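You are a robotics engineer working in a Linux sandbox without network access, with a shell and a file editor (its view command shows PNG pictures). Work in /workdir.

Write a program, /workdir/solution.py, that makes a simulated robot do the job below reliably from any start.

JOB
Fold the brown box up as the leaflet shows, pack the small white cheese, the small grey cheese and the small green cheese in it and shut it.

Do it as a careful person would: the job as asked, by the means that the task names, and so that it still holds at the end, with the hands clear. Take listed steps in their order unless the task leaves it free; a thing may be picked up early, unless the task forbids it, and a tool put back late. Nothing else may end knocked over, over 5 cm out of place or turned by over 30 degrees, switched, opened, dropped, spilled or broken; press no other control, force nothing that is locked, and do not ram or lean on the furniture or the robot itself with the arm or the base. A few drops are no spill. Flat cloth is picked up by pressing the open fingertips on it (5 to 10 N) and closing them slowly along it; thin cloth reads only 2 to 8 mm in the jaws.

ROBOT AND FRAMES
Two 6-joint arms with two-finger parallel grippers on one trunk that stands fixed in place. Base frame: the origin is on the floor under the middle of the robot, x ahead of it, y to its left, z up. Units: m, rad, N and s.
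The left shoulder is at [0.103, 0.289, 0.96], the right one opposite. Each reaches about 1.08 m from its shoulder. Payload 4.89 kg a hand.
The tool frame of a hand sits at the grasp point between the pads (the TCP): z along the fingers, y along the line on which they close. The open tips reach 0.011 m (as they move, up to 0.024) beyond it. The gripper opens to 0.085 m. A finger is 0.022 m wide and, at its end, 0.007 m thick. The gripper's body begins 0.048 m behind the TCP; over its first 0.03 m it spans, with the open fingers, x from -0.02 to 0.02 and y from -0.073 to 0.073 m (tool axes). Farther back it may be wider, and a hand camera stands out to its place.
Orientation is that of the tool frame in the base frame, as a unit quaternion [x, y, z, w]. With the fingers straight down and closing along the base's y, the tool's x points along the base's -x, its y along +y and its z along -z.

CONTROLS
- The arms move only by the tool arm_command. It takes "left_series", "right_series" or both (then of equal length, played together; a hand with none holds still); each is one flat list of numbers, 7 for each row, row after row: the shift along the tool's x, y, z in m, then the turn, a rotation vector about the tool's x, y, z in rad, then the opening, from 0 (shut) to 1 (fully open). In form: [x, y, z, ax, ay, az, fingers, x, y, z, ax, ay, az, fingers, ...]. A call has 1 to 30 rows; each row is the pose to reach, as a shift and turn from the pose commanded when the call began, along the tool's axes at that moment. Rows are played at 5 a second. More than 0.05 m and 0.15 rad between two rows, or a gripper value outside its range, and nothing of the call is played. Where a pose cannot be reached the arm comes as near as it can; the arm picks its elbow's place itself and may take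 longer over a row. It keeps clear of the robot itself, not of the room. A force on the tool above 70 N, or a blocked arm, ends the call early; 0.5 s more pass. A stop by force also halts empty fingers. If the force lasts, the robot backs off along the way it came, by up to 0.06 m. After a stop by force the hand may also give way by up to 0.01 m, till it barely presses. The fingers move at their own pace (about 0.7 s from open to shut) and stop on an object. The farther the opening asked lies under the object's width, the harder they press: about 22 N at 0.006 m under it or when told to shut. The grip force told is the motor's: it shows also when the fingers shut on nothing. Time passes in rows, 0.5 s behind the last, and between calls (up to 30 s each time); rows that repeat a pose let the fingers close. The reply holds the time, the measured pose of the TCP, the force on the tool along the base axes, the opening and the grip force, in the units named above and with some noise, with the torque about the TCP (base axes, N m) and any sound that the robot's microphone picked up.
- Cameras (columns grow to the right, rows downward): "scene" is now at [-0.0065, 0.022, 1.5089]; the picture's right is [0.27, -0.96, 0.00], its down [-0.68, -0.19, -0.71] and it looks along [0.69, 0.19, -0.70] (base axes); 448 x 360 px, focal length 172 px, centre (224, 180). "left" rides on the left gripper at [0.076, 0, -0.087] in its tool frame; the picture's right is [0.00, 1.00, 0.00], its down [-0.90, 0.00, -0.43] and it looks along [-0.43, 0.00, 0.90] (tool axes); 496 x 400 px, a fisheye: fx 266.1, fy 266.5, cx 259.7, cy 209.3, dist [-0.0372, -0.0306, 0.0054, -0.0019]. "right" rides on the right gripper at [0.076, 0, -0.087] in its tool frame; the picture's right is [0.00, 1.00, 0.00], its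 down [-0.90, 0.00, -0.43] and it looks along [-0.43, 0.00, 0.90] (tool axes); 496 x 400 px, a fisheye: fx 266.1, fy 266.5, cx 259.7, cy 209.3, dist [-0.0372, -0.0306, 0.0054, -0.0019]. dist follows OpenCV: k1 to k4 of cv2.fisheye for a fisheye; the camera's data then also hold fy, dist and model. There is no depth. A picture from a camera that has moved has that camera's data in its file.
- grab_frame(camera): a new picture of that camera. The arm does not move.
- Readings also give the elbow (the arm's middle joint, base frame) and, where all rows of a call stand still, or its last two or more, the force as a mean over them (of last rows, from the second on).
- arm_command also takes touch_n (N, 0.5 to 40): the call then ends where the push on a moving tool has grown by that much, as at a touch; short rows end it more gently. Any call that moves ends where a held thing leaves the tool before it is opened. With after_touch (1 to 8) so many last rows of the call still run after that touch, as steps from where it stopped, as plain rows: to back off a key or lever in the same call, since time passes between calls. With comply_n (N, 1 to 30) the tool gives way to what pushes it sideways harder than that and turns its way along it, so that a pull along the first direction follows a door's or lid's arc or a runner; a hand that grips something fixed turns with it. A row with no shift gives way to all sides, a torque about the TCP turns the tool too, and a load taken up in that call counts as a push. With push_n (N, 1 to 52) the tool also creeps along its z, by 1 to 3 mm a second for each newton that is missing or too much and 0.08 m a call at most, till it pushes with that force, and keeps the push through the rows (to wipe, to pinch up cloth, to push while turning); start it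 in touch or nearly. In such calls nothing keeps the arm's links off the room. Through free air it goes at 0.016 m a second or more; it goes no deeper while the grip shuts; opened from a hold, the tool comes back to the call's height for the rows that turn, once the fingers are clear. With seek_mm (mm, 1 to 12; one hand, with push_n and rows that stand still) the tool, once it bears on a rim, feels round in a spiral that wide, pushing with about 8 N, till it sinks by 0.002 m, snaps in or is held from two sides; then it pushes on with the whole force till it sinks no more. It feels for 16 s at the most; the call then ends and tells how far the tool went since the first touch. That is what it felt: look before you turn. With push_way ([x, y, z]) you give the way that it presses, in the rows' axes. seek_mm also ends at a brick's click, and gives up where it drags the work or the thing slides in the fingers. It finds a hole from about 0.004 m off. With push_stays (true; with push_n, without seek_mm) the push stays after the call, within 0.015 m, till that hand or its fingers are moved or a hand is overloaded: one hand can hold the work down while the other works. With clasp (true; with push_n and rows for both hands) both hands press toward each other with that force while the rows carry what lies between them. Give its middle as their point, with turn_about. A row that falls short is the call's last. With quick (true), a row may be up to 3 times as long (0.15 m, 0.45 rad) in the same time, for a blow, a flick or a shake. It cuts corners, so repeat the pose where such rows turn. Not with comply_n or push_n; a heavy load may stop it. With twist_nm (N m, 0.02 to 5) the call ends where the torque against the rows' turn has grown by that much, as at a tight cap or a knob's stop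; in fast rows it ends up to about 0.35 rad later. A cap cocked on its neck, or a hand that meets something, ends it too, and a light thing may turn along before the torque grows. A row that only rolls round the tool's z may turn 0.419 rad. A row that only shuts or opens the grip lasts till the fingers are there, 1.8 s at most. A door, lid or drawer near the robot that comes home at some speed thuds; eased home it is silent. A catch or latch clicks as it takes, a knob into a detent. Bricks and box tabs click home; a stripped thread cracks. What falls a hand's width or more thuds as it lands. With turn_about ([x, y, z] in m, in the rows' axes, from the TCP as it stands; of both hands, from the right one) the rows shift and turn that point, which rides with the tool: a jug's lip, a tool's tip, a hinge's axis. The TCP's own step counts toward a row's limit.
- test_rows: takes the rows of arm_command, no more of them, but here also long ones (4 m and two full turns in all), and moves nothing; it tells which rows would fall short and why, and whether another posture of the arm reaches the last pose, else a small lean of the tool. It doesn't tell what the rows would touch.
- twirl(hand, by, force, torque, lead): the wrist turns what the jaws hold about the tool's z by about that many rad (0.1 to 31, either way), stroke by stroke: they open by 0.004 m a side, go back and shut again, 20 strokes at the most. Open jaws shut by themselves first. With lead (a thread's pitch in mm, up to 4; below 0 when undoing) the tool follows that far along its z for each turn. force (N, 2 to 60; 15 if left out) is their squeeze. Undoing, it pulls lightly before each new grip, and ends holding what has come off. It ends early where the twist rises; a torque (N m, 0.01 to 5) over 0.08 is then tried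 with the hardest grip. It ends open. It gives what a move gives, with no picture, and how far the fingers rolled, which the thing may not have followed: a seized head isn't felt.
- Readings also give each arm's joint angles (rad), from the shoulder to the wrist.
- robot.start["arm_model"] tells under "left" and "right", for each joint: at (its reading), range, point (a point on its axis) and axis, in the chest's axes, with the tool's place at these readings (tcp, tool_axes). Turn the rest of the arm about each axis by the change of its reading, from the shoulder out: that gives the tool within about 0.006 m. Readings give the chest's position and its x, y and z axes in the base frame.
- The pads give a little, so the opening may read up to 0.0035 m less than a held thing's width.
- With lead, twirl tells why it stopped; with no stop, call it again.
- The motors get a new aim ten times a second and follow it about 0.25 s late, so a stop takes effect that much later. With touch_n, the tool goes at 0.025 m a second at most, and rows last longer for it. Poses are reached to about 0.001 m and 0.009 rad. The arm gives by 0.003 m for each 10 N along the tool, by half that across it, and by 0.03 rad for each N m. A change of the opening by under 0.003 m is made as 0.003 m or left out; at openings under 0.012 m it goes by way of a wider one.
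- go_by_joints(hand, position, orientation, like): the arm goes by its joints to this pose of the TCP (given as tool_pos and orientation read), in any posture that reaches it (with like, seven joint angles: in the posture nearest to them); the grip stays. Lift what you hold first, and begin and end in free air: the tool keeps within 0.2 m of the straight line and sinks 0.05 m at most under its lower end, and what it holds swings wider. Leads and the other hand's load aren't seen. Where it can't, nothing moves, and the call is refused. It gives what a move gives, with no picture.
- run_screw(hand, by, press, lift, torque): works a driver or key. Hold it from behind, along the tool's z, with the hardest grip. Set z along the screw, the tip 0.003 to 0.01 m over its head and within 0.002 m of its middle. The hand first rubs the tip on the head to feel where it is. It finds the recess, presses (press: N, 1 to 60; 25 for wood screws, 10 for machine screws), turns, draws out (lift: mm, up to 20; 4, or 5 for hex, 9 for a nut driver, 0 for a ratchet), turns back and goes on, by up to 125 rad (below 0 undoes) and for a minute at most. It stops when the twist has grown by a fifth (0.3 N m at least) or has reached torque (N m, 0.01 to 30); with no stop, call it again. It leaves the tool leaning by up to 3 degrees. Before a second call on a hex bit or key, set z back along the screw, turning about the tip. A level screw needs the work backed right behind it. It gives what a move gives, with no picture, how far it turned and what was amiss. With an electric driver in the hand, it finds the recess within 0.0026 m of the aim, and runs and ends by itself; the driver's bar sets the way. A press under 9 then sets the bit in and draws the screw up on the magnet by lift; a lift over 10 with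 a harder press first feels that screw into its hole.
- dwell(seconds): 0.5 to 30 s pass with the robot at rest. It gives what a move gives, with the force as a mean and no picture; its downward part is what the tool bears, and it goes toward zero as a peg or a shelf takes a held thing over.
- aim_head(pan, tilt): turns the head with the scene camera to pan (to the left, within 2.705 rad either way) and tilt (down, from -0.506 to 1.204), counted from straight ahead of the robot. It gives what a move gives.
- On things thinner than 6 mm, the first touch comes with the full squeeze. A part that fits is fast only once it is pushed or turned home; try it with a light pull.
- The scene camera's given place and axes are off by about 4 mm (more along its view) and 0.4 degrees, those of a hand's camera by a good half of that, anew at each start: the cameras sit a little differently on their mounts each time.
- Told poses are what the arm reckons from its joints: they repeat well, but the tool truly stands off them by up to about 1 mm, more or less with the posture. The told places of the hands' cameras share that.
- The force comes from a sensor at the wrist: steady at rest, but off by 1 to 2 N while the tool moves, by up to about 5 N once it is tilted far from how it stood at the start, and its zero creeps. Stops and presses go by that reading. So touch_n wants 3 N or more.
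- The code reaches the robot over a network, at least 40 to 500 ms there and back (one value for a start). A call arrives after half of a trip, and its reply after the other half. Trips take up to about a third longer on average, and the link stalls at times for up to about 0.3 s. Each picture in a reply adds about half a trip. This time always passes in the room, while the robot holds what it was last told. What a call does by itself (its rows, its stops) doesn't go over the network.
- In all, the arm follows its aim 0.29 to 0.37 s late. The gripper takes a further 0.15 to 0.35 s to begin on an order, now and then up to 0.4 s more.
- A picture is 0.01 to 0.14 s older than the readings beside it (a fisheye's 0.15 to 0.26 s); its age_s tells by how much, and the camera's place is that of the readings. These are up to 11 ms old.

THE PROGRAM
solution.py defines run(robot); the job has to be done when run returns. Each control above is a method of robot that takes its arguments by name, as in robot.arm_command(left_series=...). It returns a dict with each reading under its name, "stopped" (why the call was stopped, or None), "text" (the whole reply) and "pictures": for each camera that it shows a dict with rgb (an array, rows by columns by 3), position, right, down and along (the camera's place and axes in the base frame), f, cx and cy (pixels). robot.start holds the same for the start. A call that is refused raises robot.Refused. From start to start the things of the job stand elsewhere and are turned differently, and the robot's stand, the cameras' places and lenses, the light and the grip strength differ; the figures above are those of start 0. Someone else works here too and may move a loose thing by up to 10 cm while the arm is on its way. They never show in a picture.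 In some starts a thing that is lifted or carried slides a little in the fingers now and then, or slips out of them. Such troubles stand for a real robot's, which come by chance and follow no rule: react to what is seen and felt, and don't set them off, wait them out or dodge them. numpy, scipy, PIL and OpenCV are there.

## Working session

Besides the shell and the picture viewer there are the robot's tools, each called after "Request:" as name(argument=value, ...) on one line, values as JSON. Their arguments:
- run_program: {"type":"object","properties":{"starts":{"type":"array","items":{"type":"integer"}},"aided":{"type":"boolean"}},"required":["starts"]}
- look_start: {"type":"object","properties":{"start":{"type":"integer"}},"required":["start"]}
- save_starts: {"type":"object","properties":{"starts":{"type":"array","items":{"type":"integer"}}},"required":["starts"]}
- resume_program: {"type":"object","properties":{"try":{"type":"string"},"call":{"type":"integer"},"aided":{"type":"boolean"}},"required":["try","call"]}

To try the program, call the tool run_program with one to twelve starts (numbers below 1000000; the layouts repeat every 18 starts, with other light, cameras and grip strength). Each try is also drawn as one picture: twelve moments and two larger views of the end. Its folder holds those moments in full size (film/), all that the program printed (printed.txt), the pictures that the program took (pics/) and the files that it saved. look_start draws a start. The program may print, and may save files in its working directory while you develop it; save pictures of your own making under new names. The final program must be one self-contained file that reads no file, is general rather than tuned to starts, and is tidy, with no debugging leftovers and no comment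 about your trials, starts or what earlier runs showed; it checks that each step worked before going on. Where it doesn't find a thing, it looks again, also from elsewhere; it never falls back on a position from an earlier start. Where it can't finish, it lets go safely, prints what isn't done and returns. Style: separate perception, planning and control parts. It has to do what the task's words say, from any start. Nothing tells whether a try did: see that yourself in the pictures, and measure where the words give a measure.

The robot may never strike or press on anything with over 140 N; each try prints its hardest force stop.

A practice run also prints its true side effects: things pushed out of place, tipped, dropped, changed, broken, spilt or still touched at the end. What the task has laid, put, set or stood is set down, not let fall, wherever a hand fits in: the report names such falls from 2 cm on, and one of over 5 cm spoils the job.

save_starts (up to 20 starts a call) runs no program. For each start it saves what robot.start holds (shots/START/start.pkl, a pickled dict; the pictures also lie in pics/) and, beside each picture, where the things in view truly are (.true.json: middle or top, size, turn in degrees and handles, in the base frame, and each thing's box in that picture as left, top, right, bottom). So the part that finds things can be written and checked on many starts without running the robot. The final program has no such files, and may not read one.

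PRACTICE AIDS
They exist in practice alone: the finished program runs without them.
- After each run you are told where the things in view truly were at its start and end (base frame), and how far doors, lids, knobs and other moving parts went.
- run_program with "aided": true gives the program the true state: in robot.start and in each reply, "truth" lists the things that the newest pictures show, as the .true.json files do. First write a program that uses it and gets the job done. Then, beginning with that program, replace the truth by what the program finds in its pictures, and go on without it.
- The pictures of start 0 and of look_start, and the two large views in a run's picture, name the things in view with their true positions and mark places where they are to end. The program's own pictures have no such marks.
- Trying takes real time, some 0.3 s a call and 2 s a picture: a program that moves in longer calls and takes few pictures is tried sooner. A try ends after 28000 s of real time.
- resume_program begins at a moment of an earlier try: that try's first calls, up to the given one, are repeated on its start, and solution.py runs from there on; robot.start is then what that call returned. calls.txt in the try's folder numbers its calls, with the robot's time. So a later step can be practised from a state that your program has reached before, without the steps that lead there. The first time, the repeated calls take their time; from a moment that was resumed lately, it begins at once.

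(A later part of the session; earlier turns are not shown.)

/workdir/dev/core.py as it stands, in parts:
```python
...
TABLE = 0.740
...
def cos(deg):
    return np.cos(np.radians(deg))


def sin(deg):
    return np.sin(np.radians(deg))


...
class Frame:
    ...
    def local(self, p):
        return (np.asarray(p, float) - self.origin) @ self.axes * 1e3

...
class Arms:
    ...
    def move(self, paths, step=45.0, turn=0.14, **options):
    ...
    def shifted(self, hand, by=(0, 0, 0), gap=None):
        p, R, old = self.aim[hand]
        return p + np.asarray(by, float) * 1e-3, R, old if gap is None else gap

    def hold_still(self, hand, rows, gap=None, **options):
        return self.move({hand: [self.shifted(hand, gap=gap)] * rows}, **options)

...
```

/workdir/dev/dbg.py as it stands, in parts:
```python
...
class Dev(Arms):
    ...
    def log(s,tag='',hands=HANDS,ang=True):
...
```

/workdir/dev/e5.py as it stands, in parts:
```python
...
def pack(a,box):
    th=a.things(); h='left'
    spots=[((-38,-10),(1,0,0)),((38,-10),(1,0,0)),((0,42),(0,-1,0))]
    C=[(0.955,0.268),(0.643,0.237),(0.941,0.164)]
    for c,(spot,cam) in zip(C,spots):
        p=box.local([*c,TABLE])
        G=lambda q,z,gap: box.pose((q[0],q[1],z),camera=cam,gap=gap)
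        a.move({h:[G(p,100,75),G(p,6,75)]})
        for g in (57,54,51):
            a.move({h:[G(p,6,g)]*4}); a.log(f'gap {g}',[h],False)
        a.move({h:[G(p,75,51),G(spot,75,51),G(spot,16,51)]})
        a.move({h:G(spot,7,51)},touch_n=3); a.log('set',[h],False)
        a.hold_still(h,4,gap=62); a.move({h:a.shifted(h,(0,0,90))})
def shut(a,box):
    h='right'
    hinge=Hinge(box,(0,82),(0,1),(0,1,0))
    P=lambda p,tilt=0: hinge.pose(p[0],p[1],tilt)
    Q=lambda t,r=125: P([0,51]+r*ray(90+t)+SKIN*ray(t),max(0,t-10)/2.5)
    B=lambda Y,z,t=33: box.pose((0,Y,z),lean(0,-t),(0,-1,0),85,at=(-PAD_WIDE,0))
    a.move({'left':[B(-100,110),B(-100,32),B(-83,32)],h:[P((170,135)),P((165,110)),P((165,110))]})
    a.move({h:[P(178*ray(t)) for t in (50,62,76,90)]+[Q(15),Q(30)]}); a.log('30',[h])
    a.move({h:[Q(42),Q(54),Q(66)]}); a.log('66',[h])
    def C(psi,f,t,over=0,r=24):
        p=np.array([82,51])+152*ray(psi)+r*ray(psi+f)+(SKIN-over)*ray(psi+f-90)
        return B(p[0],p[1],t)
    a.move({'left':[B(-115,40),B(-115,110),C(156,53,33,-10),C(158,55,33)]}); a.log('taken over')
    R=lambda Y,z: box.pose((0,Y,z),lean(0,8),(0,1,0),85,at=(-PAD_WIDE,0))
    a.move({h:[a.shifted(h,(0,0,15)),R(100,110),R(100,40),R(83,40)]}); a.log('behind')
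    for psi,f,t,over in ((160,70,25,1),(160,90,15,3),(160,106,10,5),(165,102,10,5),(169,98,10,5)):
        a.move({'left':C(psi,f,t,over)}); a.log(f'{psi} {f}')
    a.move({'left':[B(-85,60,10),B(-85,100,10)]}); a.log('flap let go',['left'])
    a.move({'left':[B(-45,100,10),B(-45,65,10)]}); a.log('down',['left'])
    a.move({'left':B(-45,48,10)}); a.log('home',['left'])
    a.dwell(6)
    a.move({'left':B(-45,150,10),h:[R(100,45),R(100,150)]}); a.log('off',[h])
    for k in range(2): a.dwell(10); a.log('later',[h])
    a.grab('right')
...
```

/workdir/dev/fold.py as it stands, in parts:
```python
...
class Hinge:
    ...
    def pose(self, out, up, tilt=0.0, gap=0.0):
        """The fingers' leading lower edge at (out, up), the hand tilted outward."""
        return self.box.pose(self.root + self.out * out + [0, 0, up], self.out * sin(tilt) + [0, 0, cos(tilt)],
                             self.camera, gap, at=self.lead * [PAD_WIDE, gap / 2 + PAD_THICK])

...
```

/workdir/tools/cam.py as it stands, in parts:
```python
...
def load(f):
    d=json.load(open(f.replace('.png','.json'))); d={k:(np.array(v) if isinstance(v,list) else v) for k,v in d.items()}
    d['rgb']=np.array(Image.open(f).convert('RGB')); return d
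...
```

```bash
cd /workdir && cat tools/dry.py tools/kin.py tools/cam.py tools/mont.py tools/show.py tools/probe.py mk; cat runs/031_start14/printed.txt | cut -c1-260; nproc; free -g
```

```text
"""kinematic dry run of solution.py: reach, hand-hand clearance, table clearance"""
import sys,pickle,json,glob,numpy as np
sys.path.insert(0,'/workdir/tools')
from kin import *
def seg(a,b,r):
    n=max(2,int(np.linalg.norm(b-a)/0.015)+1); return [(*(a+(b-a)*t),r) for t in np.linspace(0,1,n)]
def tipr(gap): return (np.sqrt(57.5**2-(37-(85.4-gap)/2)**2)-33)*1e-3
def spheres(arm,q,gap):
    p,R,P,A=arm.fk(q); S={}
    lat=P[4]-P[3]; lat/=np.linalg.norm(lat); z=R[:,2]; wc=P[5]-0.1*z
    up=P[2]+lat*0.131
    S['upper']=seg(P[1],up,0.05); S['elbow']=seg(up+lat*0.02,P[2],0.065); S['fore']=seg(P[2],P[3],0.042)
    d=(wc-P[4])/np.linalg.norm(wc-P[4])
    S['w1']=seg(P[3]-lat*0.02,P[4],0.043); S['w2']=seg(P[4]-0.025*d,wc,0.043); S['w3']=seg(wc-0.025*z,P[5],0.043)
    S['palm']=seg(P[5],p-0.085*z,0.04)
    S['cam']=seg(p+R@[0.04,0,-0.115],p+R@[0.082,0,-0.102],0.024)
    t=tipr(gap); g=gap*5e-4; F=[]
    for s in (1,-1):
        for x in (-0.007,0.007):
            F+=seg(p+R@[x,s*(g+0.004),t-0.004],p+R@[x,s*(g+0.004),t-0.035],0.004)
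            F+=seg(p+R@[x,s*(g+0.008),t-0.037],p+R@[x,s*(g+0.022),t-0.05],0.009)
            F+=seg(p+R@[x,s*(g+0.022),t-0.05],p+R@[x,s*0.05,-0.08],0.01)
    S['finger']=F
    names=[k for k,v in S.items() for _ in v]
    return np.array([x for v in S.values() for x in v]),names
class Fake:
    class Refused(Exception): pass
    def __init__(s,start=14,box=None,init=None,verbose=True):
        d=pickle.load(open(f'/workdir/shots/{start}/start.pkl','rb')); s.arms=arms(start); s.verbose=verbose
        th={}
        for f in glob.glob(f'/workdir/shots/{start}/pics/*.true.json'):
            for t in json.load(open(f))['things']:
                if 'moves' not in t: th[t['name']]=t
        if box: th['brown box'].update(centre=[box[0],box[1],0.741],yaw=box[2])
        s.truth=list(th.values()); s.d=d; s.t=0; s.n=0
        s.q={h:a.at.copy() for h,a in s.arms.items()}; s.gap={h:85. for h in s.q}
        s.cmd={h:s.arms[h].fk(s.q[h])[:2] for h in s.q}; s.start=s.reply(); s.worst=[0,1,1]; s.tag=''
    def place(s,folder,call):
        pass
    def reply(s,stopped=None):
        r=dict(s.d); r.update(clock=s.t,stopped=stopped,text='',truth=s.truth)
        for h in s.q:
            p,R=s.cmd[h]
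            r[h+'_tool_pos']=list(p); r[h+'_orientation']=list(Rot.from_matrix(R).as_quat()); r[h+'_finger_gap']=s.gap[h]*1e-3; r[h+'_ft_force']=list(np.random.choice([-20.,20.],3))
            r[h+'_joint angles']=[*s.q[h][:2],0,*s.q[h][2:]]
        return r
    def dwell(s,seconds): s.t+=seconds; s.n+=1; return s.reply()
    def aim_head(s,**k): return s.reply()
    def grab_frame(s,camera): s.n+=1; return s.reply()
    def arm_command(s,left_series=None,right_series=None,**kw):
        ser={h:np.reshape(v,(-1,7)) for h,v in (('left',left_series),('right',right_series)) if v is not None}
        n=len(next(iter(ser.values()))); assert n<=30; c0=dict(s.cmd); s.n+=1; s.t+=n*0.2+0.8
        we=(0,''); wc=(1,''); wt=(1,''); wl=(9,'')
        for k in range(n):
            for h,v in ser.items():
                p=c0[h][0]+c0[h][1]@v[k,:3]; R=c0[h][1]@Rot.from_rotvec(v[k,3:6]).as_matrix()
                assert np.linalg.norm(p-s.cmd[h][0])<=0.0501 and Rot.from_matrix(R@s.cmd[h][1].T).magnitude()<=0.1501
                s.cmd[h]=(p,R); s.gap[h]=v[k,6]*85; a=s.arms[h]
                s.q[h],e=a.ik(p,R,s.q[h]); we=max(we,(e,h))
                m=np.minimum(s.q[h]-a.rng[:,0],a.rng[:,1]-s.q[h]); wl=min(wl,(m.min(),f'{h[0]}{m.argmin()}'))
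            (A,an),(B,bn)=[spheres(s.arms[h],s.q[h],s.gap[h]) for h in ('left','right')]
            D=np.linalg.norm(A[:,None,:3]-B[None,:,:3],axis=2)-A[:,3:]-B[:,3]; i,j=np.unravel_index(D.argmin(),D.shape)
            wc=min(wc,(D.min(),an[i]+'/'+bn[j]))
            for X,nm,h in ((A,an,'L'),(B,bn,'R')):
                z=np.where((X[:,0]>0.56)&(np.array(nm)!='finger'),X[:,2]-X[:,3]-0.74,1); wt=min(wt,(z.min(),h+nm[z.argmin()]))
        bad=we[0]>3e-4 or wc[0]<0.015 or wt[0]<0.01 or wl[0]<0.15
        s.worst=[max(s.worst[0],we[0]),min(s.worst[1],wc[0]),min(s.worst[2],wt[0])]
        if s.verbose>1 or (bad and s.verbose):
            import inspect; fr=[f for f in inspect.stack()[1:] if f.function not in ('move','hold_still')][0]
            print(f'#{s.n} {fr.function}:{fr.lineno} ik {we[0]*1e3:.1f}{we[1][:1]} clear {wc[0]*1e3:.0f} {wc[1]} table {wt[0]*1e3:.0f} {wt[1]} limit {wl[0]:.2f} {wl[1]}',file=sys.stderr)
        return s.reply('touch' if 'touch_n' in kw else None)
if __name__=='__main__':
    import io,contextlib
    g={'__name__':'sol'}; exec(compile(open('/workdir/solution.py').read(),'solution.py','exec'),g)
    start=int(sys.argv[1]); v=int(sys.argv[2]) if len(sys.argv)>2 else 1
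    box=[float(x) for x in sys.argv[3].split(',')] if len(sys.argv)>3 else None
    np.random.seed(int(sys.argv[4]) if len(sys.argv)>4 else 0); f=Fake(start,box,verbose=v)
    with contextlib.redirect_stdout(io.StringIO()): g['run'](f)
    print('calls',f.n,'time',round(f.t),'worst',np.round(np.array(f.worst)*1e3,1))
import numpy as np, pickle
from scipy.spatial.transform import Rotation as Rot
def rot(a,t):
    K=np.array([[0,-a[2],a[1]],[a[2],0,-a[0]],[-a[1],a[0],0]]); return np.eye(3)+np.sin(t)*K+(1-np.cos(t))*K@K
class Arm:
    def __init__(s,m,chest=(0,0,0.96)):
        idx=[0,1,3,4,5,6]
        s.at=np.array(m['at'])[idx]; s.rng=np.array(m['range'])[idx]; s.pt=np.array(m['point'])[idx]+chest
        s.ax=np.array(m['axis'])[idx]; s.ax/=np.linalg.norm(s.ax,axis=1)[:,None]
        s.tcp=np.array(m['tcp'])+chest; s.R=Rot.from_matrix(np.array(m['tool_axes']).T).as_matrix()
    def fk(s,q):
        R=np.eye(3); t=np.zeros(3); P=[];A=[]
        for i in range(6):
            p=R@s.pt[i]+t; a=R@s.ax[i]; P.append(p);A.append(a)
            Q=rot(a,q[i]-s.at[i]); R=Q@R; t=Q@(t-p)+p
        return R@s.tcp+t,R@s.R,np.array(P),np.array(A)
    def ik(s,p,R,q=None,it=60):
        q=(s.at if q is None else q).copy()
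        for _ in range(it):
            pc,Rc,P,A=s.fk(q); e=np.r_[p-pc,0.3*Rot.from_matrix(R@Rc.T).as_rotvec()]
            if np.linalg.norm(e)<1e-4: break
            J=np.vstack([np.cross(A,pc-P).T,0.3*A.T])
            dq=J.T@np.linalg.solve(J@J.T+1e-4*np.eye(6),e); m=abs(dq).max()
            q=np.clip(q+dq*min(1,0.3/m),s.rng[:,0],s.rng[:,1])
        return q,np.linalg.norm(e)
def arms(start=0):
    d=pickle.load(open(f'/workdir/shots/{start}/start.pkl','rb'))
    return {h:Arm(d['arm_model'][h]) for h in ('left','right')}
import numpy as np, json, cv2
from PIL import Image
def load(f):
    d=json.load(open(f.replace('.png','.json'))); d={k:(np.array(v) if isinstance(v,list) else v) for k,v in d.items()}
    d['rgb']=np.array(Image.open(f).convert('RGB')); return d
def project(d,P):
    Q=(P-d['position'])@np.column_stack([d['right'],d['down'],d['along']])
    if 'dist' in d:
        r=np.hypot(Q[...,0],Q[...,1])+1e-12; t=np.arctan2(r,Q[...,2]); k=d['dist']; t2=t*t
        td=t*(1+t2*(k[0]+t2*(k[1]+t2*(k[2]+t2*k[3]))))
        td=np.where(t>1.35,10,td)
        return np.stack([d['cx']+d['f']*td*Q[...,0]/r,d['cy']+d['fy']*td*Q[...,1]/r],-1)
    return np.stack([d['cx']+d['f']*Q[...,0]/Q[...,2],d['cy']+d['f']*Q[...,1]/Q[...,2]],-1)
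def rectify(d,o,ex,ey,w,h,res):
    u,v=np.meshgrid(np.arange(w),np.arange(h))
    P=np.asarray(o)+u[...,None]*res*np.asarray(ex)+v[...,None]*res*np.asarray(ey)
    uv=project(d,P).astype(np.float32)
    return cv2.remap(d['rgb'],uv[...,0],uv[...,1],cv2.INTER_CUBIC),uv
import sys,glob
from PIL import Image, ImageDraw
def mont(fs,out,cols=3,scale=1.3,crop=None):
    ims=[]
    for f in fs:
        im=Image.open(f).convert('RGB')
        if crop: im=im.crop(crop)
        im=im.resize((int(im.width*scale),int(im.height*scale)),Image.LANCZOS)
        im=im.point(lambda v:int(255*(v/255)**0.75))
        ImageDraw.Draw(im).text((3,3),f.split('/')[-1],fill=(255,255,0)); ims.append(im)
    w=max(i.width for i in ims); h=max(i.height for i in ims); cols=min(cols,len(ims))
    M=Image.new('RGB',(w*cols,h*((len(ims)+cols-1)//cols)))
    for k,i in enumerate(ims): M.paste(i,((k%cols)*w,(k//cols)*h))
    M.save(out)
if __name__=='__main__':
    run=sorted(glob.glob(f'runs/{sys.argv[1]}*'))[-1]
    fs=[f for f in sorted(glob.glob(run+'/pics/*.png')) if '/000_' not in f]
    sl=eval('slice('+sys.argv[2].replace(':',',')+')') if len(sys.argv)>2 else slice(None)
    fs=fs[sl]; print(len(fs))
    mont(fs,'view/a.png',int(sys.argv[3]) if len(sys.argv)>3 else 3,float(sys.argv[4]) if len(sys.argv)>4 else 1.0)
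import sys,glob
sys.path.insert(0,'/workdir/tools')
from mont import mont
run=sorted(glob.glob(f'/workdir/runs/{sys.argv[1]}*'))[-1]
fs=sorted(glob.glob(run+'/pics/*.png'))
fs=fs[eval('slice('+sys.argv[2].replace(':',',').replace(',,',',None,')+(' None' if sys.argv[2].endswith(':') else '')+')')]
print([f.split('/')[-1] for f in fs])
mont(fs,'/workdir/view/a.png',int(sys.argv[3]) if len(sys.argv)>3 else 3,float(sys.argv[4]) if len(sys.argv)>4 else 1.0)
import sys; sys.path.insert(0,'/workdir/tools')
from dry import *
exec(open('/workdir/dev/core.py').read())
AR=arms(14)
def solve(h,pose):
    a=AR[h]; p0,R0=a.fk(a.at)[:2]; q=a.at.copy(); rv=Rot.from_matrix(R0.T@pose[1]).as_rotvec()
    for t in np.linspace(0.2,1,5): q,e=a.ik(p0+(pose[0]-p0)*t,R0@Rot.from_rotvec(rv*t).as_matrix(),q)
    return q,e
def check(L,R):
    (ql,el),(qr,er)=solve('left',L),solve('right',R)
    (A,an),(B,bn)=spheres(AR['left'],ql,L[2]),spheres(AR['right'],qr,R[2])
    D=np.linalg.norm(A[:,None,:3]-B[None,:,:3],axis=2)-A[:,3:]-B[:,3]; i,j=np.unravel_index(D.argmin(),D.shape)
    m=lambda h,q:np.minimum(q-AR[h].rng[:,0],AR[h].rng[:,1]-q)
    ml,mr=m('left',ql),m('right',qr)
    return f'clear {D.min()*1e3:.0f} {an[i]}/{bn[j]} ik {el*1e3:.0f},{er*1e3:.0f} lim L{ml.argmin()}:{ml.min():.2f} R{mr.argmin()}:{mr.min():.2f}'
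#!/bin/bash
# build an experiment: mk file [more files]
cd /workdir; cat dev/core.py dev/dbg.py "$@" > solution.py
313.9 lid 25 |R(0.8 38.8 169.8) e(0.8 -0.6 0.5) F(0.2 0.9 1.4) g0/23 | Rbe=93 bw=87 lid=28 flap=98 Rw=86 Lw=85 B(-0 0 2) 0,0
316.4 back |R(0.9 221.7 129.1) e(0.9 -0.6 -0.3) F(0.4 0.1 1.4) g0/26 | Rbe=93 bw=40 lid=13 flap=98 Rw=86 Lw=85 B(-0 0 2) 0,0
324.0 behind |L(0.3 -110.0 26.7) e(0.3 -0.2 -0.2) F(-0.6 1.3 2.6) g85/0 | Rbe=93 bw=40 lid=13 flap=98 Rw=86 Lw=85 B(-0 -1 1) 0,0
325.1 stop |L(-0.3 -93.2 26.9) e(-0.3 -0.4 -0.0) F(-0.6 0.5 2.4) g85/0 | Rbe=93 bw=40 lid=13 flap=98 Rw=86 Lw=85 B(-0 -1 1) 0,0
327.7 30 |R(0.7 28.3 164.1) e(0.6 -1.0 0.1) F(0.2 1.1 1.3) g0/23 | Rbe=93 bw=91 lid=29 flap=98 Rw=86 Lw=85 B(-0 0 2) 0,0
328.8 lid 45 |R(0.2 1.5 144.0) e(0.2 -0.6 0.9) F(0.6 1.5 1.6) g0/23 | Rbe=93 bw=91 lid=44 flap=98 Rw=86 Lw=85 B(-0 0 2) 0,1
329.9 lid 55 |R(1.0 -13.8 126.1) e(1.0 -1.1 0.4) F(0.2 1.4 1.8) g0/22 | Rbe=93 bw=91 lid=54 flap=98 Rw=86 Lw=86 B(-0 0 3) 0,1
331.0 lid 65 |R(0.4 -25.0 106.2) e(0.4 -0.7 0.3) F(0.3 1.1 1.4) g0/23 | Rbe=93 bw=91 lid=64 flap=98 Rw=87 Lw=87 B(-0 -1 2) 0,0
332.1 lid 72 |R(0.4 -31.1 91.0) e(0.4 -0.9 0.0) F(0.4 1.0 2.1) g0/23 | Rbe=93 bw=91 lid=71 flap=98 Rw=87 Lw=87 B(-0 0 2) 0,0
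333.3 lid 80 |R(0.5 -36.1 74.0) e(0.5 -1.1 0.8) F(-0.1 0.6 1.8) g0/22 | Rbe=93 bw=91 lid=79 flap=98 Rw=87 Lw=87 B(-0 0 1) 0,0
334.4 lid 90 |R(0.6 -37.6 51.4) e(0.6 -0.4 1.1) F(0.4 1.2 3.9) g0/23 | Rbe=93 bw=91 lid=91 flap=98 Rw=88 Lw=88 B(-0 0 1) 0,0
335.4 lid 93 |R(0.5 -37.8 48.8) e(0.5 -0.7 5.5) F(3.2 1.3 11.3) g0/23 | Rbe=93 bw=91 lid=92 flap=99 Rw=88 Lw=88 B(-0 0 1) 0,0
341.2 held |L(-0.0 -93.0 27.0) e(-0.0 -0.2 0.1) F(-0.6 1.3 2.2) g85/0 |R(0.4 -37.9 48.8) e(0.4 -0.8 5.5) F(2.6 0.8 11.3) g0/23 | Rbe=93 bw=91 lid=92 flap=100 Rw=88 Lw=88 B(-0 0 1) 0,0
343.1 off |R(0.7 -37.6 103.6) e(0.7 -0.4 0.3) F(0.5 0.0 0.2) g0/27 | Rbe=89 bw=85 lid=73 flap=99 Rw=88 Lw=88 B(-0 0 1) 0,0
348.8 later |R(0.6 -37.6 103.7) e(0.6 -0.4 0.4) F(0.3 0.1 0.5) g0/23 | Rbe=89 bw=85 lid=73 flap=99 Rw=88 Lw=88 B(-0 0 1) 0,0
2
               total        used        free      shared  buff/cache   available
Mem:               3           0           3           0           0           3
Swap:              0           0           0
```

View /workdir/start0/pics/000_scene.png

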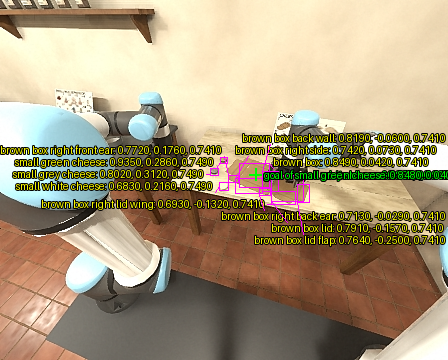

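```bash
cd /workdir && ls -la view runs/031_start14 runs/031_start14/pics runs/002_start2/pics runs/003_start2/pics | head -80; python3 - <<'E'
import json
d=json.load(open('/workdir/shots/14/pics/000_scene.true.json'))
for t in d['things']: print(t)
print({k:v for k,v in d.items() if k!='things'})
E
```

```text
runs/002_start2/pics:
total 1096
drwxr-xr-x 2 agent agent   4096 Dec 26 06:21 .
drwxr-xr-x 4 agent agent   4096 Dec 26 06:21 ..
-rw-r--r-- 1 agent agent    272 Jan  1  1970 000_left.json
-rw-r--r-- 1 agent agent 264038 Jan  1  1970 000_left.png
-rw-r--r-- 1 agent agent    274 Jan  1  1970 000_right.json
-rw-r--r-- 1 agent agent 295651 Jan  1  1970 000_right.png
-rw-r--r-- 1 agent agent    197 Jan  1  1970 000_scene.json
-rw-r--r-- 1 agent agent 226727 Jan  1  1970 000_scene.png
-rw-r--r-- 1 agent agent    274 Jan  1  1970 017_right.json
-rw-r--r-- 1 agent agent 301667 Jan  1  1970 017_right.png

runs/003_start2/pics:
total 6216
drwxr-xr-x 2 agent agent   4096 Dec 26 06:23 .
drwxr-xr-x 4 agent agent   4096 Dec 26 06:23 ..
-rw-r--r-- 1 agent agent    272 Jan  1  1970 000_left.json
-rw-r--r-- 1 agent agent 264038 Jan  1  1970 000_left.png
-rw-r--r-- 1 agent agent    274 Jan  1  1970 000_right.json
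-rw-r--r-- 1 agent agent 295651 Jan  1  1970 000_right.png
-rw-r--r-- 1 agent agent    197 Jan  1  1970 000_scene.json
-rw-r--r-- 1 agent agent 226727 Jan  1  1970 000_scene.png
-rw-r--r-- 1 agent agent    275 Jan  1  1970 002_right.json
-rw-r--r-- 1 agent agent 301555 Jan  1  1970 002_right.png
-rw-r--r-- 1 agent agent    275 Jan  1  1970 004_right.json
-rw-r--r-- 1 agent agent 304053 Jan  1  1970 004_right.png
-rw-r--r-- 1 agent agent    274 Jan  1  1970 007_right.json
-rw-r--r-- 1 agent agent 309612 Jan  1  1970 007_right.png
-rw-r--r-- 1 agent agent    275 Jan  1  1970 009_right.json
-rw-r--r-- 1 agent agent 309061 Jan  1  1970 009_right.png
-rw-r--r-- 1 agent agent    275 Jan  1  1970 011_right.json
-rw-r--r-- 1 agent agent 306982 Jan  1  1970 011_right.png
-rw-r--r-- 1 agent agent    269 Jan  1  1970 013_right.json
-rw-r--r-- 1 agent agent 314466 Jan  1  1970 013_right.png
-rw-r--r-- 1 agent agent    272 Jan  1  1970 016_right.json
-rw-r--r-- 1 agent agent 312981 Jan  1  1970 016_right.png
-rw-r--r-- 1 agent agent    272 Jan  1  1970 018_right.json
-rw-r--r-- 1 agent agent 304401 Jan  1  1970 018_right.png
-rw-r--r-- 1 agent agent    273 Jan  1  1970 020_right.json
-rw-r--r-- 1 agent agent 309388 Jan  1  1970 020_right.png
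-rw-r--r-- 1 agent agent    270 Jan  1  1970 022_right.json
-rw-r--r-- 1 agent agent 305546 Jan  1  1970 022_right.png
-rw-r--r-- 1 agent agent    272 Jan  1  1970 025_right.json
-rw-r--r-- 1 agent agent 298446 Jan  1  1970 025_right.png
-rw-r--r-- 1 agent agent    275 Jan  1  1970 027_right.json
-rw-r--r-- 1 agent agent 302118 Jan  1  1970 027_right.png
-rw-r--r-- 1 agent agent    272 Jan  1  1970 029_right.json
-rw-r--r-- 1 agent agent 299846 Jan  1  1970 029_right.png
-rw-r--r-- 1 agent agent    274 Jan  1  1970 031_right.json
-rw-r--r-- 1 agent agent 300537 Jan  1  1970 031_right.png
-rw-r--r-- 1 agent agent    275 Jan  1  1970 034_right.json
-rw-r--r-- 1 agent agent 294772 Jan  1  1970 034_right.png
-rw-r--r-- 1 agent agent    273 Jan  1  1970 036_right.json
-rw-r--r-- 1 agent agent 291617 Jan  1  1970 036_right.png
-rw-r--r-- 1 agent agent    274 Jan  1  1970 039_right.json
-rw-r--r-- 1 agent agent 288010 Jan  1  1970 039_right.png
-rw-r--r-- 1 agent agent    274 Jan  1  1970 041_right.json
-rw-r--r-- 1 agent agent 288428 Jan  1  1970 041_right.png

runs/031_start14:
total 972
drwxr-xr-x  4 agent agent   4096 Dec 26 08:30 .
drwxr-xr-x 32 agent agent   4096 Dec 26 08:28 ..
-rw-r--r--  1 agent agent   3863 Jan  1  1970 calls.txt
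drwxr-xr-x  2 agent agent   4096 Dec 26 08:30 film
-rw-r--r--  1 agent agent 950008 Jan  1  1970 film.png
drwxr-xr-x  2 agent agent   4096 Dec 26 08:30 pics
-rw-r--r--  1 agent agent   1939 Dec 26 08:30 printed.txt
-rw-r--r--  1 agent agent  17647 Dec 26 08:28 solution.py

runs/031_start14/pics:
total 292
drwxr-xr-x 2 agent agent   4096 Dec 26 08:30 .
drwxr-xr-x 4 agent agent   4096 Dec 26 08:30 ..
-rw-r--r-- 1 agent agent    276 Jan  1  1970 216_right.json
-rw-r--r-- 1 agent agent 282846 Jan  1  1970 216_right.png

view:
total 7868
{'name': 'brown box', 'centre': [0.775, -0.041, 0.741], 'size': [0.173, 0.163, 0.003], 'yaw': -177.0, 'tilt': 0, 'foot_top_z': [0.74, 0.743], 'box': [219, 162, 253, 186]}
{'name': 'small white cheese', 'centre': [0.955, 0.268, 0.749], 'size': [0.054, 0.054, 0.018], 'yaw': -139.0, 'tilt': 0, 'foot_top_z': [0.74, 0.758], 'box': [175, 146, 185, 154]}
{'name': 'brown box inside', 'top': [0.775, -0.043, 0.743], 'size': [0.146, 0.126], 'yaw': -177.0}
{'name': 'small grey cheese', 'centre': [0.643, 0.237, 0.749], 'size': [0.054, 0.054, 0.018], 'yaw': -159.0, 'tilt': 0, 'foot_top_z': [0.74, 0.758], 'box': [169, 186, 182, 197]}
{'name': 'small green cheese', 'centre': [0.941, 0.164, 0.749], 'size': [0.054, 0.054, 0.018], 'yaw': 173.0, 'tilt': 0, 'foot_top_z': [0.74, 0.758], 'box': [193, 147, 203, 155]}
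{'name': 'brown box right lid wing', 'centre': [0.684, -0.256, 0.741], 'handles': [[0.67, -0.268, 0.741]], 'moves': 'turns', 'axis': [-0.05, 1.0, 0.0], 'pivot': [0.702, -0.252, 0.741], 'now': 0.0, 'shut_open': [90.0, 0.0], 'box': [264, 184, 293, 191]}
{'name': 'brown box lid', 'centre': [0.784, -0.248, 0.741], 'moves': 'turns', 'axis': [-1.0, -0.05, 0.0], 'pivot': [0.781, -0.172, 0.741], 'now': 0.0, 'shut_open': [90.0, 0.0], 'box': [258, 162, 294, 185]}
{'name': 'brown box right back ear', 'centre': [0.669, -0.152, 0.741], 'handles': [[0.674, -0.172, 0.741]], 'moves': 'turns', 'axis': [-1.0, -0.05, 0.0], 'pivot': [0.667, -0.124, 0.741], 'now': 0.0, 'shut_open': [90.0, 0.0], 'box': [252, 186, 265, 193]}
{'name': 'brown box back wall', 'centre': [0.78, -0.147, 0.741], 'moves': 'turns', 'axis': [-1.0, -0.05, 0.0], 'pivot': [0.779, -0.123, 0.741], 'now': -0.0, 'shut_open': [90.0, 0.0], 'box': [249, 162, 263, 186]}
{'name': 'brown box lid flap', 'centre': [0.789, -0.344, 0.741], 'handles': [[0.789, -0.357, 0.741]], 'moves': 'turns', 'axis': [-1.0, -0.05, 0.0], 'pivot': [0.788, -0.324, 0.741], 'now': 0.0, 'shut_open': [90.0, 0.0], 'box': [287, 163, 301, 184]}
{'name': 'brown box left lid wing', 'centre': [0.885, -0.247, 0.741], 'handles': [[0.9, -0.257, 0.741]], 'moves': 'turns', 'axis': [0.05, -1.0, 0.0], 'pivot': [0.866, -0.244, 0.741], 'now': 0.0, 'shut_open': [90.0, 0.0], 'box': [259, 157, 285, 162]}
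{'name': 'brown box right side', 'centre': [0.664, -0.046, 0.741], 'moves': 'turns', 'axis': [-0.05, 1.0, 0.0], 'pivot': [0.688, -0.045, 0.741], 'now': 0.0, 'shut_open': [90.0, 0.0], 'box': [219, 186, 253, 194]}
{'name': 'brown box left back ear', 'centre': [0.891, -0.142, 0.741], 'handles': [[0.882, -0.163, 0.741]], 'moves': 'turns', 'axis': [-1.0, -0.05, 0.0], 'pivot': [0.89, -0.114, 0.741], 'now': 0.0, 'shut_open': [90.0, 0.0], 'box': [247, 156, 259, 162]}
{'name': 'brown box left side', 'centre': [0.886, -0.036, 0.741], 'moves': 'turns', 'axis': [0.05, -1.0, 0.0], 'pivot': [0.861, -0.037, 0.741], 'now': 0.0, 'shut_open': [90.0, 0.0], 'box': [219, 156, 248, 162]}
{'name': 'brown box right front ear', 'centre': [0.659, 0.061, 0.741], 'handles': [[0.662, 0.084, 0.741]], 'moves': 'turns', 'axis': [1.0, 0.05, 0.0], 'pivot': [0.66, 0.032, 0.741], 'now': -0.0, 'shut_open': [90.0, 0.0], 'box': [207, 187, 220, 194]}
{'name': 'brown box front wall', 'centre': [0.77, 0.065, 0.741], 'moves': 'turns', 'axis': [1.0, 0.05, 0.0], 'pivot': [0.771, 0.04, 0.741], 'now': -0.0, 'shut_open': [90.0, 0.0], 'box': [208, 162, 219, 187]}
{'time_s': 0.0}
```

```bash
cd /workdir && ls -la view; python3 - <<'E'
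import json
d=json.load(open('/workdir/shots/14/pics/000_scene.true.json'))
for t in d['things'][16:]: print(t)
E
```

```text
total 7868
drwxr-xr-x 2 agent agent    4096 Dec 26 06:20 .
drwxr-xr-x 9 agent agent    4096 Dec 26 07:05 ..
-rw-r--r-- 1 agent agent 1103073 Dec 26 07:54 a.png
-rw-r--r-- 1 agent agent 1640095 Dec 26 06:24 b.png
-rw-r--r-- 1 agent agent 2688828 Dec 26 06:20 m0.png
-rw-r--r-- 1 agent agent 2606839 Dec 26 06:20 m1.png
```

View /workdir/view/b.png

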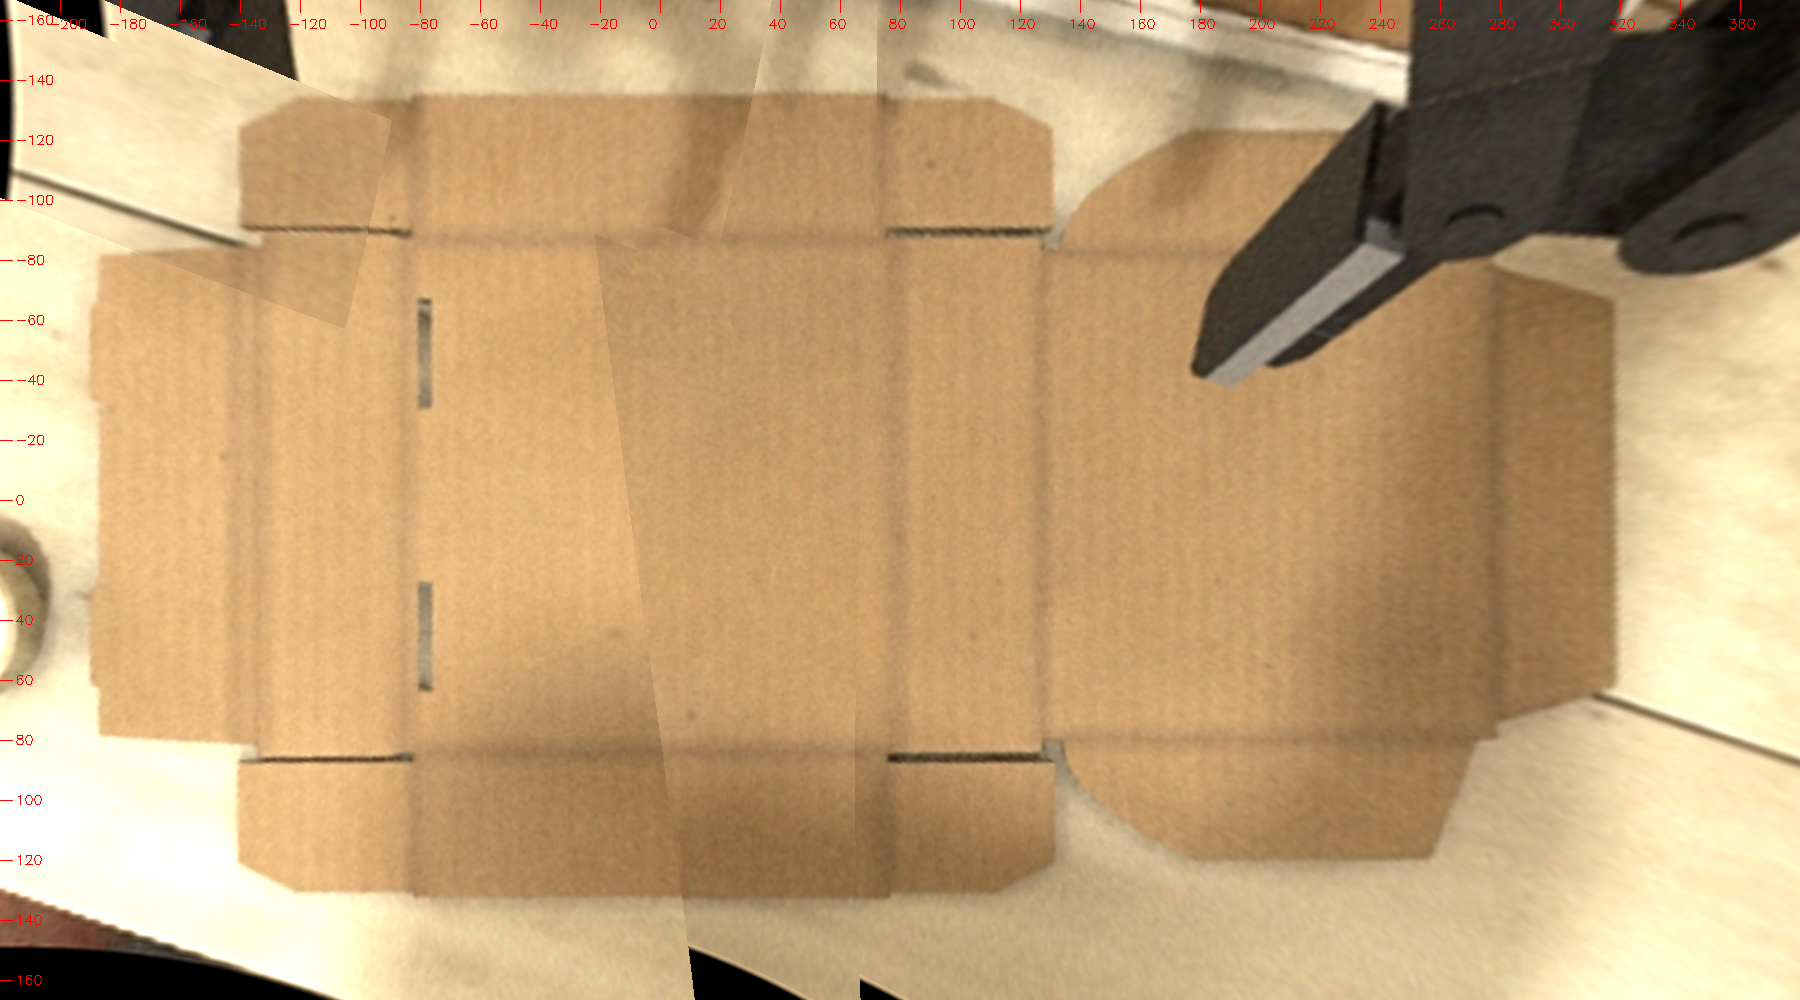

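```bash
cd /workdir && python3 - <<'E'
import json,glob
seen={}
for f in glob.glob('shots/*/pics/*.true.json'):
    for t in json.load(open(f))['things']:
        if t['name'] not in seen: seen[t['name']]=t
for k,t in seen.items():
    if k in ('brown box',) or 'cheese' in k: continue
    print({a:b for a,b in t.items() if a not in('box','centre','axis','pivot','handles')})
E
```

```text
{'name': 'brown box inside', 'top': [0.73, 0.011, 0.743], 'size': [0.146, 0.126], 'yaw': -164.0}
{'name': 'brown box right back ear', 'moves': 'turns', 'now': 0.0, 'shut_open': [90.0, 0.0]}
{'name': 'brown box right side', 'moves': 'turns', 'now': 0.0, 'shut_open': [90.0, 0.0]}
{'name': 'brown box right lid wing', 'moves': 'turns', 'now': 0.0, 'shut_open': [90.0, 0.0]}
{'name': 'brown box right front ear', 'moves': 'turns', 'now': -0.0, 'shut_open': [90.0, 0.0]}
{'name': 'brown box back wall', 'moves': 'turns', 'now': -0.0, 'shut_open': [90.0, 0.0]}
{'name': 'brown box inner wall', 'moves': 'turns', 'now': 0.0, 'shut_open': [90.0, 0.0]}
{'name': 'brown box lid', 'moves': 'turns', 'now': 0.0, 'shut_open': [90.0, 0.0]}
{'name': 'brown box wall top', 'moves': 'turns', 'now': -0.0, 'shut_open': [90.0, 0.0]}
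{'name': 'brown box front wall', 'moves': 'turns', 'now': -0.0, 'shut_open': [90.0, 0.0]}
{'name': 'brown box left front ear', 'moves': 'turns', 'now': -0.0, 'shut_open': [90.0, 0.0]}
{'name': 'brown box lid flap', 'moves': 'turns', 'now': 0.0, 'shut_open': [90.0, 0.0]}
{'name': 'brown box left side', 'moves': 'turns', 'now': 0.0, 'shut_open': [90.0, 0.0]}
{'name': 'brown box left back ear', 'moves': 'turns', 'now': 0.0, 'shut_open': [90.0, 0.0]}
{'name': 'brown box left lid wing', 'moves': 'turns', 'now': 0.0, 'shut_open': [90.0, 0.0]}
```

```bash
cd /workdir && python3 - <<'E'
s=open('dev/e5.py').read()
old=s[s.index("    for c,(spot,cam) in zip(C,spots):"):s.index("def shut(")]
new='''    for c,(spot,cam),t in zip(C,spots,(18,0,18)):
        p=box.local([*c,TABLE])
        G=lambda q,z,gap,cam=(1,0,0): box.pose((q[0],q[1],z+11*sin(t)),np.array(cam)*sin(t)+[0,0,cos(t)],cam,gap)
        a.move({h:[G(p,80,75),G(p,3,75)]})
        for g in (57,54,51):
            a.move({h:[G(p,3,g)]*4}); a.log(f'gap {g}',[h],False)
        a.move({h:[G(p,70,51),G(spot,70,51,cam),G(spot,12,51,cam)]})
        a.move({h:G(spot,4,51,cam)},touch_n=3); a.log('set',[h],False)
        a.hold_still(h,4,gap=62); a.move({h:a.shifted(h,(0,0,90))})
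'''
open('dev/e5.py','w').write(s.replace(old,new))
E
./mk dev/fold.py dev/e5.py && python3 tools/dry.py 14 1
```

```text
calls 62 time 133 worst [ 0.1 27.  37.8]
```

Request:
resume_program(try="028_start14", call=128, aided=true)

```text
start 14: the program ran to its end; ended at 406 s after 62 calls; force stops 0; side effects: none; picture: runs/032_start14/film.png
truly, at the start (base frame, m): brown box middle [0.775, -0.041, 0.741], turned -177.0 degrees; small white cheese middle [0.955, 0.268, 0.749], turned -139.0 degrees; brown box inside top [0.775, -0.043, 0.743], turned -177.0 degrees; small grey cheese middle [0.643, 0.237, 0.749], turned -159.0 degrees; small green cheese middle [0.941, 0.164, 0.749], turned 173.0 degrees; brown box right lid wing middle [0.684, -0.256, 0.741], turned to 0.0 degrees (shut 90.0, open 0.0); brown box lid middle [0.784, -0.248, 0.741], turned to 0.0 degrees (shut 90.0, open 0.0); brown box right back ear middle [0.669, -0.152, 0.741], turned to 0.0 degrees (shut 90.0, open 0.0); brown box back wall middle [0.78, -0.147, 0.741], turned to -0.0 degrees (shut 90.0, open 0.0); brown box lid flap middle [0.789, -0.344, 0.741], turned to 0.0 degrees (shut 90.0, open 0.0); brown box left lid wing middle [0.885, -0.247, 0.741], turned to 0.0 degrees (shut 90.0, open 0.0); brown box right side middle [0.664, -0.046, 0.741], turned to 0.0 degrees (shut 90.0, open 0.0); brown box left back ear middle [0.891, -0.142, 0.741], turned to 0.0 degrees (shut 90.0, open 0.0); brown box left side middle [0.886, -0.036, 0.741], turned to 0.0 degrees (shut 90.0, open 0.0); brown box right front ear middle [0.659, 0.061, 0.741], turned to -0.0 degrees (shut 90.0, open 0.0); brown box front wall middle [0.77, 0.065, 0.741], turned to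 -0.0 degrees (shut 90.0, open 0.0)
truly, at the end (base frame, m): brown box middle [0.739, -0.096, 0.741], turned 179.0 degrees; small white cheese middle [0.774, -0.086, 0.752], turned -139.0 degrees; brown box inside top [0.739, -0.097, 0.743], turned 179.0 degrees; small grey cheese middle [0.7, -0.085, 0.752], turned -159.0 degrees; small green cheese middle [0.738, -0.136, 0.752], turned 83.0 degrees; brown box wall top middle [0.74, -0.017, 0.791], turned to 76.1 degrees (shut 90.0, open 0.0); brown box inner wall middle [0.74, -0.021, 0.768], turned to 102.8 degrees (shut 90.0, open 0.0); brown box front wall middle [0.74, -0.014, 0.766], turned to 89.6 degrees (shut 90.0, open 0.0); brown box left front ear middle [0.798, -0.018, 0.767], turned to 89.6 degrees (shut 90.0, open 0.0); brown box right front ear middle [0.682, -0.016, 0.767], turned to 89.6 degrees (shut 90.0, open 0.0); brown box lid middle [0.736, -0.293, 0.779], turned to 29.6 degrees (shut 90.0, open 0.0); brown box right back ear middle [0.678, -0.171, 0.767], turned to 93.2 degrees (shut 90.0, open 0.0); brown box left back ear middle [0.797, -0.173, 0.767], turned to 92.5 degrees (shut 90.0, open 0.0); brown box right lid wing middle [0.653, -0.285, 0.797], turned to 86.3 degrees (shut 90.0, open 0.0); brown box left lid wing middle [0.82, -0.287, 0.797], turned to 85.4 degrees (shut 90.0, open 0.0); brown box back wall middle [0.738, -0.202, 0.741], turned to -0.0 degrees (shut 90.0, open 0.0)
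truly, parts that move: brown box right lid wing turns from 90 (shut) to 0 (open) degrees: 0 at the start, 0 to 149.1 on the way, 86.3 at the end; brown box lid turns from 90 (shut) to 0 (open) degrees: 0 at the start, -0.1 to 87.5 on the way, 29.6 at the end; brown box right back ear turns from 90 (shut) to 0 (open) degrees: 0 at the start, -0.8 to 162.6 on the way, 93.2 at the end; brown box back wall turns from 90 (shut) to 0 (open) degrees: -0 at the start, -0.9 to 0.1 on the way, -0 at the end; brown box lid flap turns from 90 (shut) to 0 (open) degrees: 0 at the start, 0 to 98.8 on the way, 48 at the end; brown box left lid wing turns from 90 (shut) to 0 (open) degrees: 0 at the start, 0 to 147.8 on the way, 85.4 at the end; brown box right side turns from 90 (shut) to 0 (open) degrees: 0 at the start, 0 to 88.9 on the way, 88.7 at the end; brown box left back ear turns from 90 (shut) to 0 (open) degrees: 0 at the start, -0.6 to 161.6 on the way, 92.5 at the end
ap 51 |L(101.0 -330.5 3.5) e(-0.1 0.4 0.1) F(0.1 0.2 -0.2) g53/4 B(-1 0 1) 0,0
333.2 set |L(38.2 -9.4 6.4) e(0.0 0.0 0.0) F(-0.3 0.4 1.6) g53/4 B(-1 0 1) 0,0
341.2 gap 57 |L(-199.0 -262.6 6.2) e(-1.0 0.5 -0.3) F(1.0 0.3 1.2) g58/0 B(-1 0 1) 0,0
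342.9 gap 54 |L(-199.3 -262.6 5.5) e(-1.3 0.5 -1.0) F(1.2 0.3 1.6) g54/0 B(-1 0 1) 0,0
344.6 gap 51 |L(-199.5 -262.8 5.9) e(-1.6 0.3 -0.8) F(1.1 0.3 1.1) g52/2 B(-1 0 1) 0,0
350.8 set |L(-0.2 42.0 8.7) e(0.0 0.0 0.0) F(-0.9 1.3 2.6) g52/3 B(-1 0 1) 0,0
359.2 30 |R(-0.6 31.7 159.5) e(-0.6 -0.1 1.0) F(0.3 0.4 0.4) g0/27 | Rbe=93 lid=30 B(-0 0 1) 0,0
360.7 66 |R(-0.6 -21.6 100.2) e(-0.5 -0.1 1.2) F(0.6 0.5 0.4) g0/26 | Rbe=93 lid=30 B(-0 0 1) 0,0
362.6 taken over |L(-0.8 -88.8 90.2) e(-0.7 0.4 -0.0) F(-0.2 1.0 2.6) g85/0 |R(-0.6 -21.1 99.9) e(-0.5 0.3 0.9) F(0.7 0.7 0.6) g0/27 | Rbe=93 lid=30 B(-0 0 1) 0,0
364.9 behind |L(-0.8 -89.7 90.4) e(-0.7 -0.5 0.2) F(-0.5 1.5 2.8) g85/0 |R(0.1 94.0 39.5) e(0.1 0.1 0.9) F(0.4 0.5 0.9) g85/0 | Rbe=93 lid=30 Rw=86 Lw=85 B(-0 0 1) 0,0
366.2 160 70 |L(-0.6 -87.4 80.1) e(-0.6 -0.7 -0.3) F(-0.5 0.9 2.6) g85/0 |R(0.2 94.0 39.4) e(0.2 0.1 0.8) F(0.3 0.4 0.8) g85/0 | Rbe=93 lid=30 Rw=86 Lw=85 B(-0 0 1) 0,0
367.5 160 90 |L(0.0 -78.7 77.3) e(0.0 -0.4 0.1) F(-0.2 0.3 1.4) g85/0 |R(0.1 93.8 39.4) e(0.1 -0.1 0.8) F(0.4 0.5 0.9) g85/0 | Rbe=93 lid=30 Rw=86 Lw=85 B(-0 0 1) 0,0
368.7 160 106 |L(0.2 -70.2 77.2) e(0.2 -0.3 0.2) F(-0.3 0.4 0.8) g85/0 |R(0.0 93.7 39.4) e(0.0 -0.2 0.8) F(0.3 0.5 0.7) g85/0 | Rbe=93 lid=30 Rw=86 Lw=85 B(-0 0 1) 0,0
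369.8 165 102 |L(-0.4 -74.1 64.7) e(-0.5 -0.7 0.3) F(-0.7 0.3 0.9) g85/0 |R(-0.1 93.5 39.4) e(-0.1 -0.4 0.8) F(0.2 0.4 0.8) g85/0 | Rbe=93 lid=30 B(-0 0 1) 0,0
370.9 169 98 |L(-0.1 -76.3 54.4) e(-0.1 -0.5 0.3) F(-0.5 1.3 0.8) g85/0 |R(0.0 93.6 39.4) e(0.0 -0.3 0.8) F(0.3 0.6 0.7) g85/0 | Rbe=93 lid=30 B(-0 0 1) 0,0
372.2 flap let go |L(-0.3 -96.2 97.9) e(-0.3 -0.3 -0.3) F(-0.2 0.7 0.4) g85/0 | Rbe=93 lid=30 Rw=86 Lw=85 B(-0 0 1) 0,0
374.4 down |L(-0.2 -57.0 63.0) e(-0.3 -1.1 -0.2) F(-0.0 1.1 0.8) g85/0 | Rbe=93 lid=30 B(-0 0 1) 0,0
375.6 home |L(-0.4 -56.8 46.8) e(-0.5 -0.9 0.6) F(-0.3 0.7 0.9) g85/0 | Rbe=93 lid=30 B(-0 0 1) 0,0
384.4 off |R(-0.2 111.1 149.6) e(-0.2 0.2 1.0) F(0.6 0.6 0.7) g85/0 | Rbe=93 lid=30 Rw=86 Lw=85 B(-0 0 1) 0,0
395.1 later |R(-0.4 111.1 149.3) e(-0.4 0.2 0.7) F(0.6 0.5 0.3) g85/0 | Rbe=93 lid=30 Rw=86 Lw=85 B(-0 0 1) 0,0
405.8 later |R(-0.4 111.1 149.3) e(-0.4 0.2 0.7) F(0.4 0.6 0.3) g85/0 | Rbe=93 lid=30 Rw=86 Lw=85 B(-0 0 1) 0,0
```

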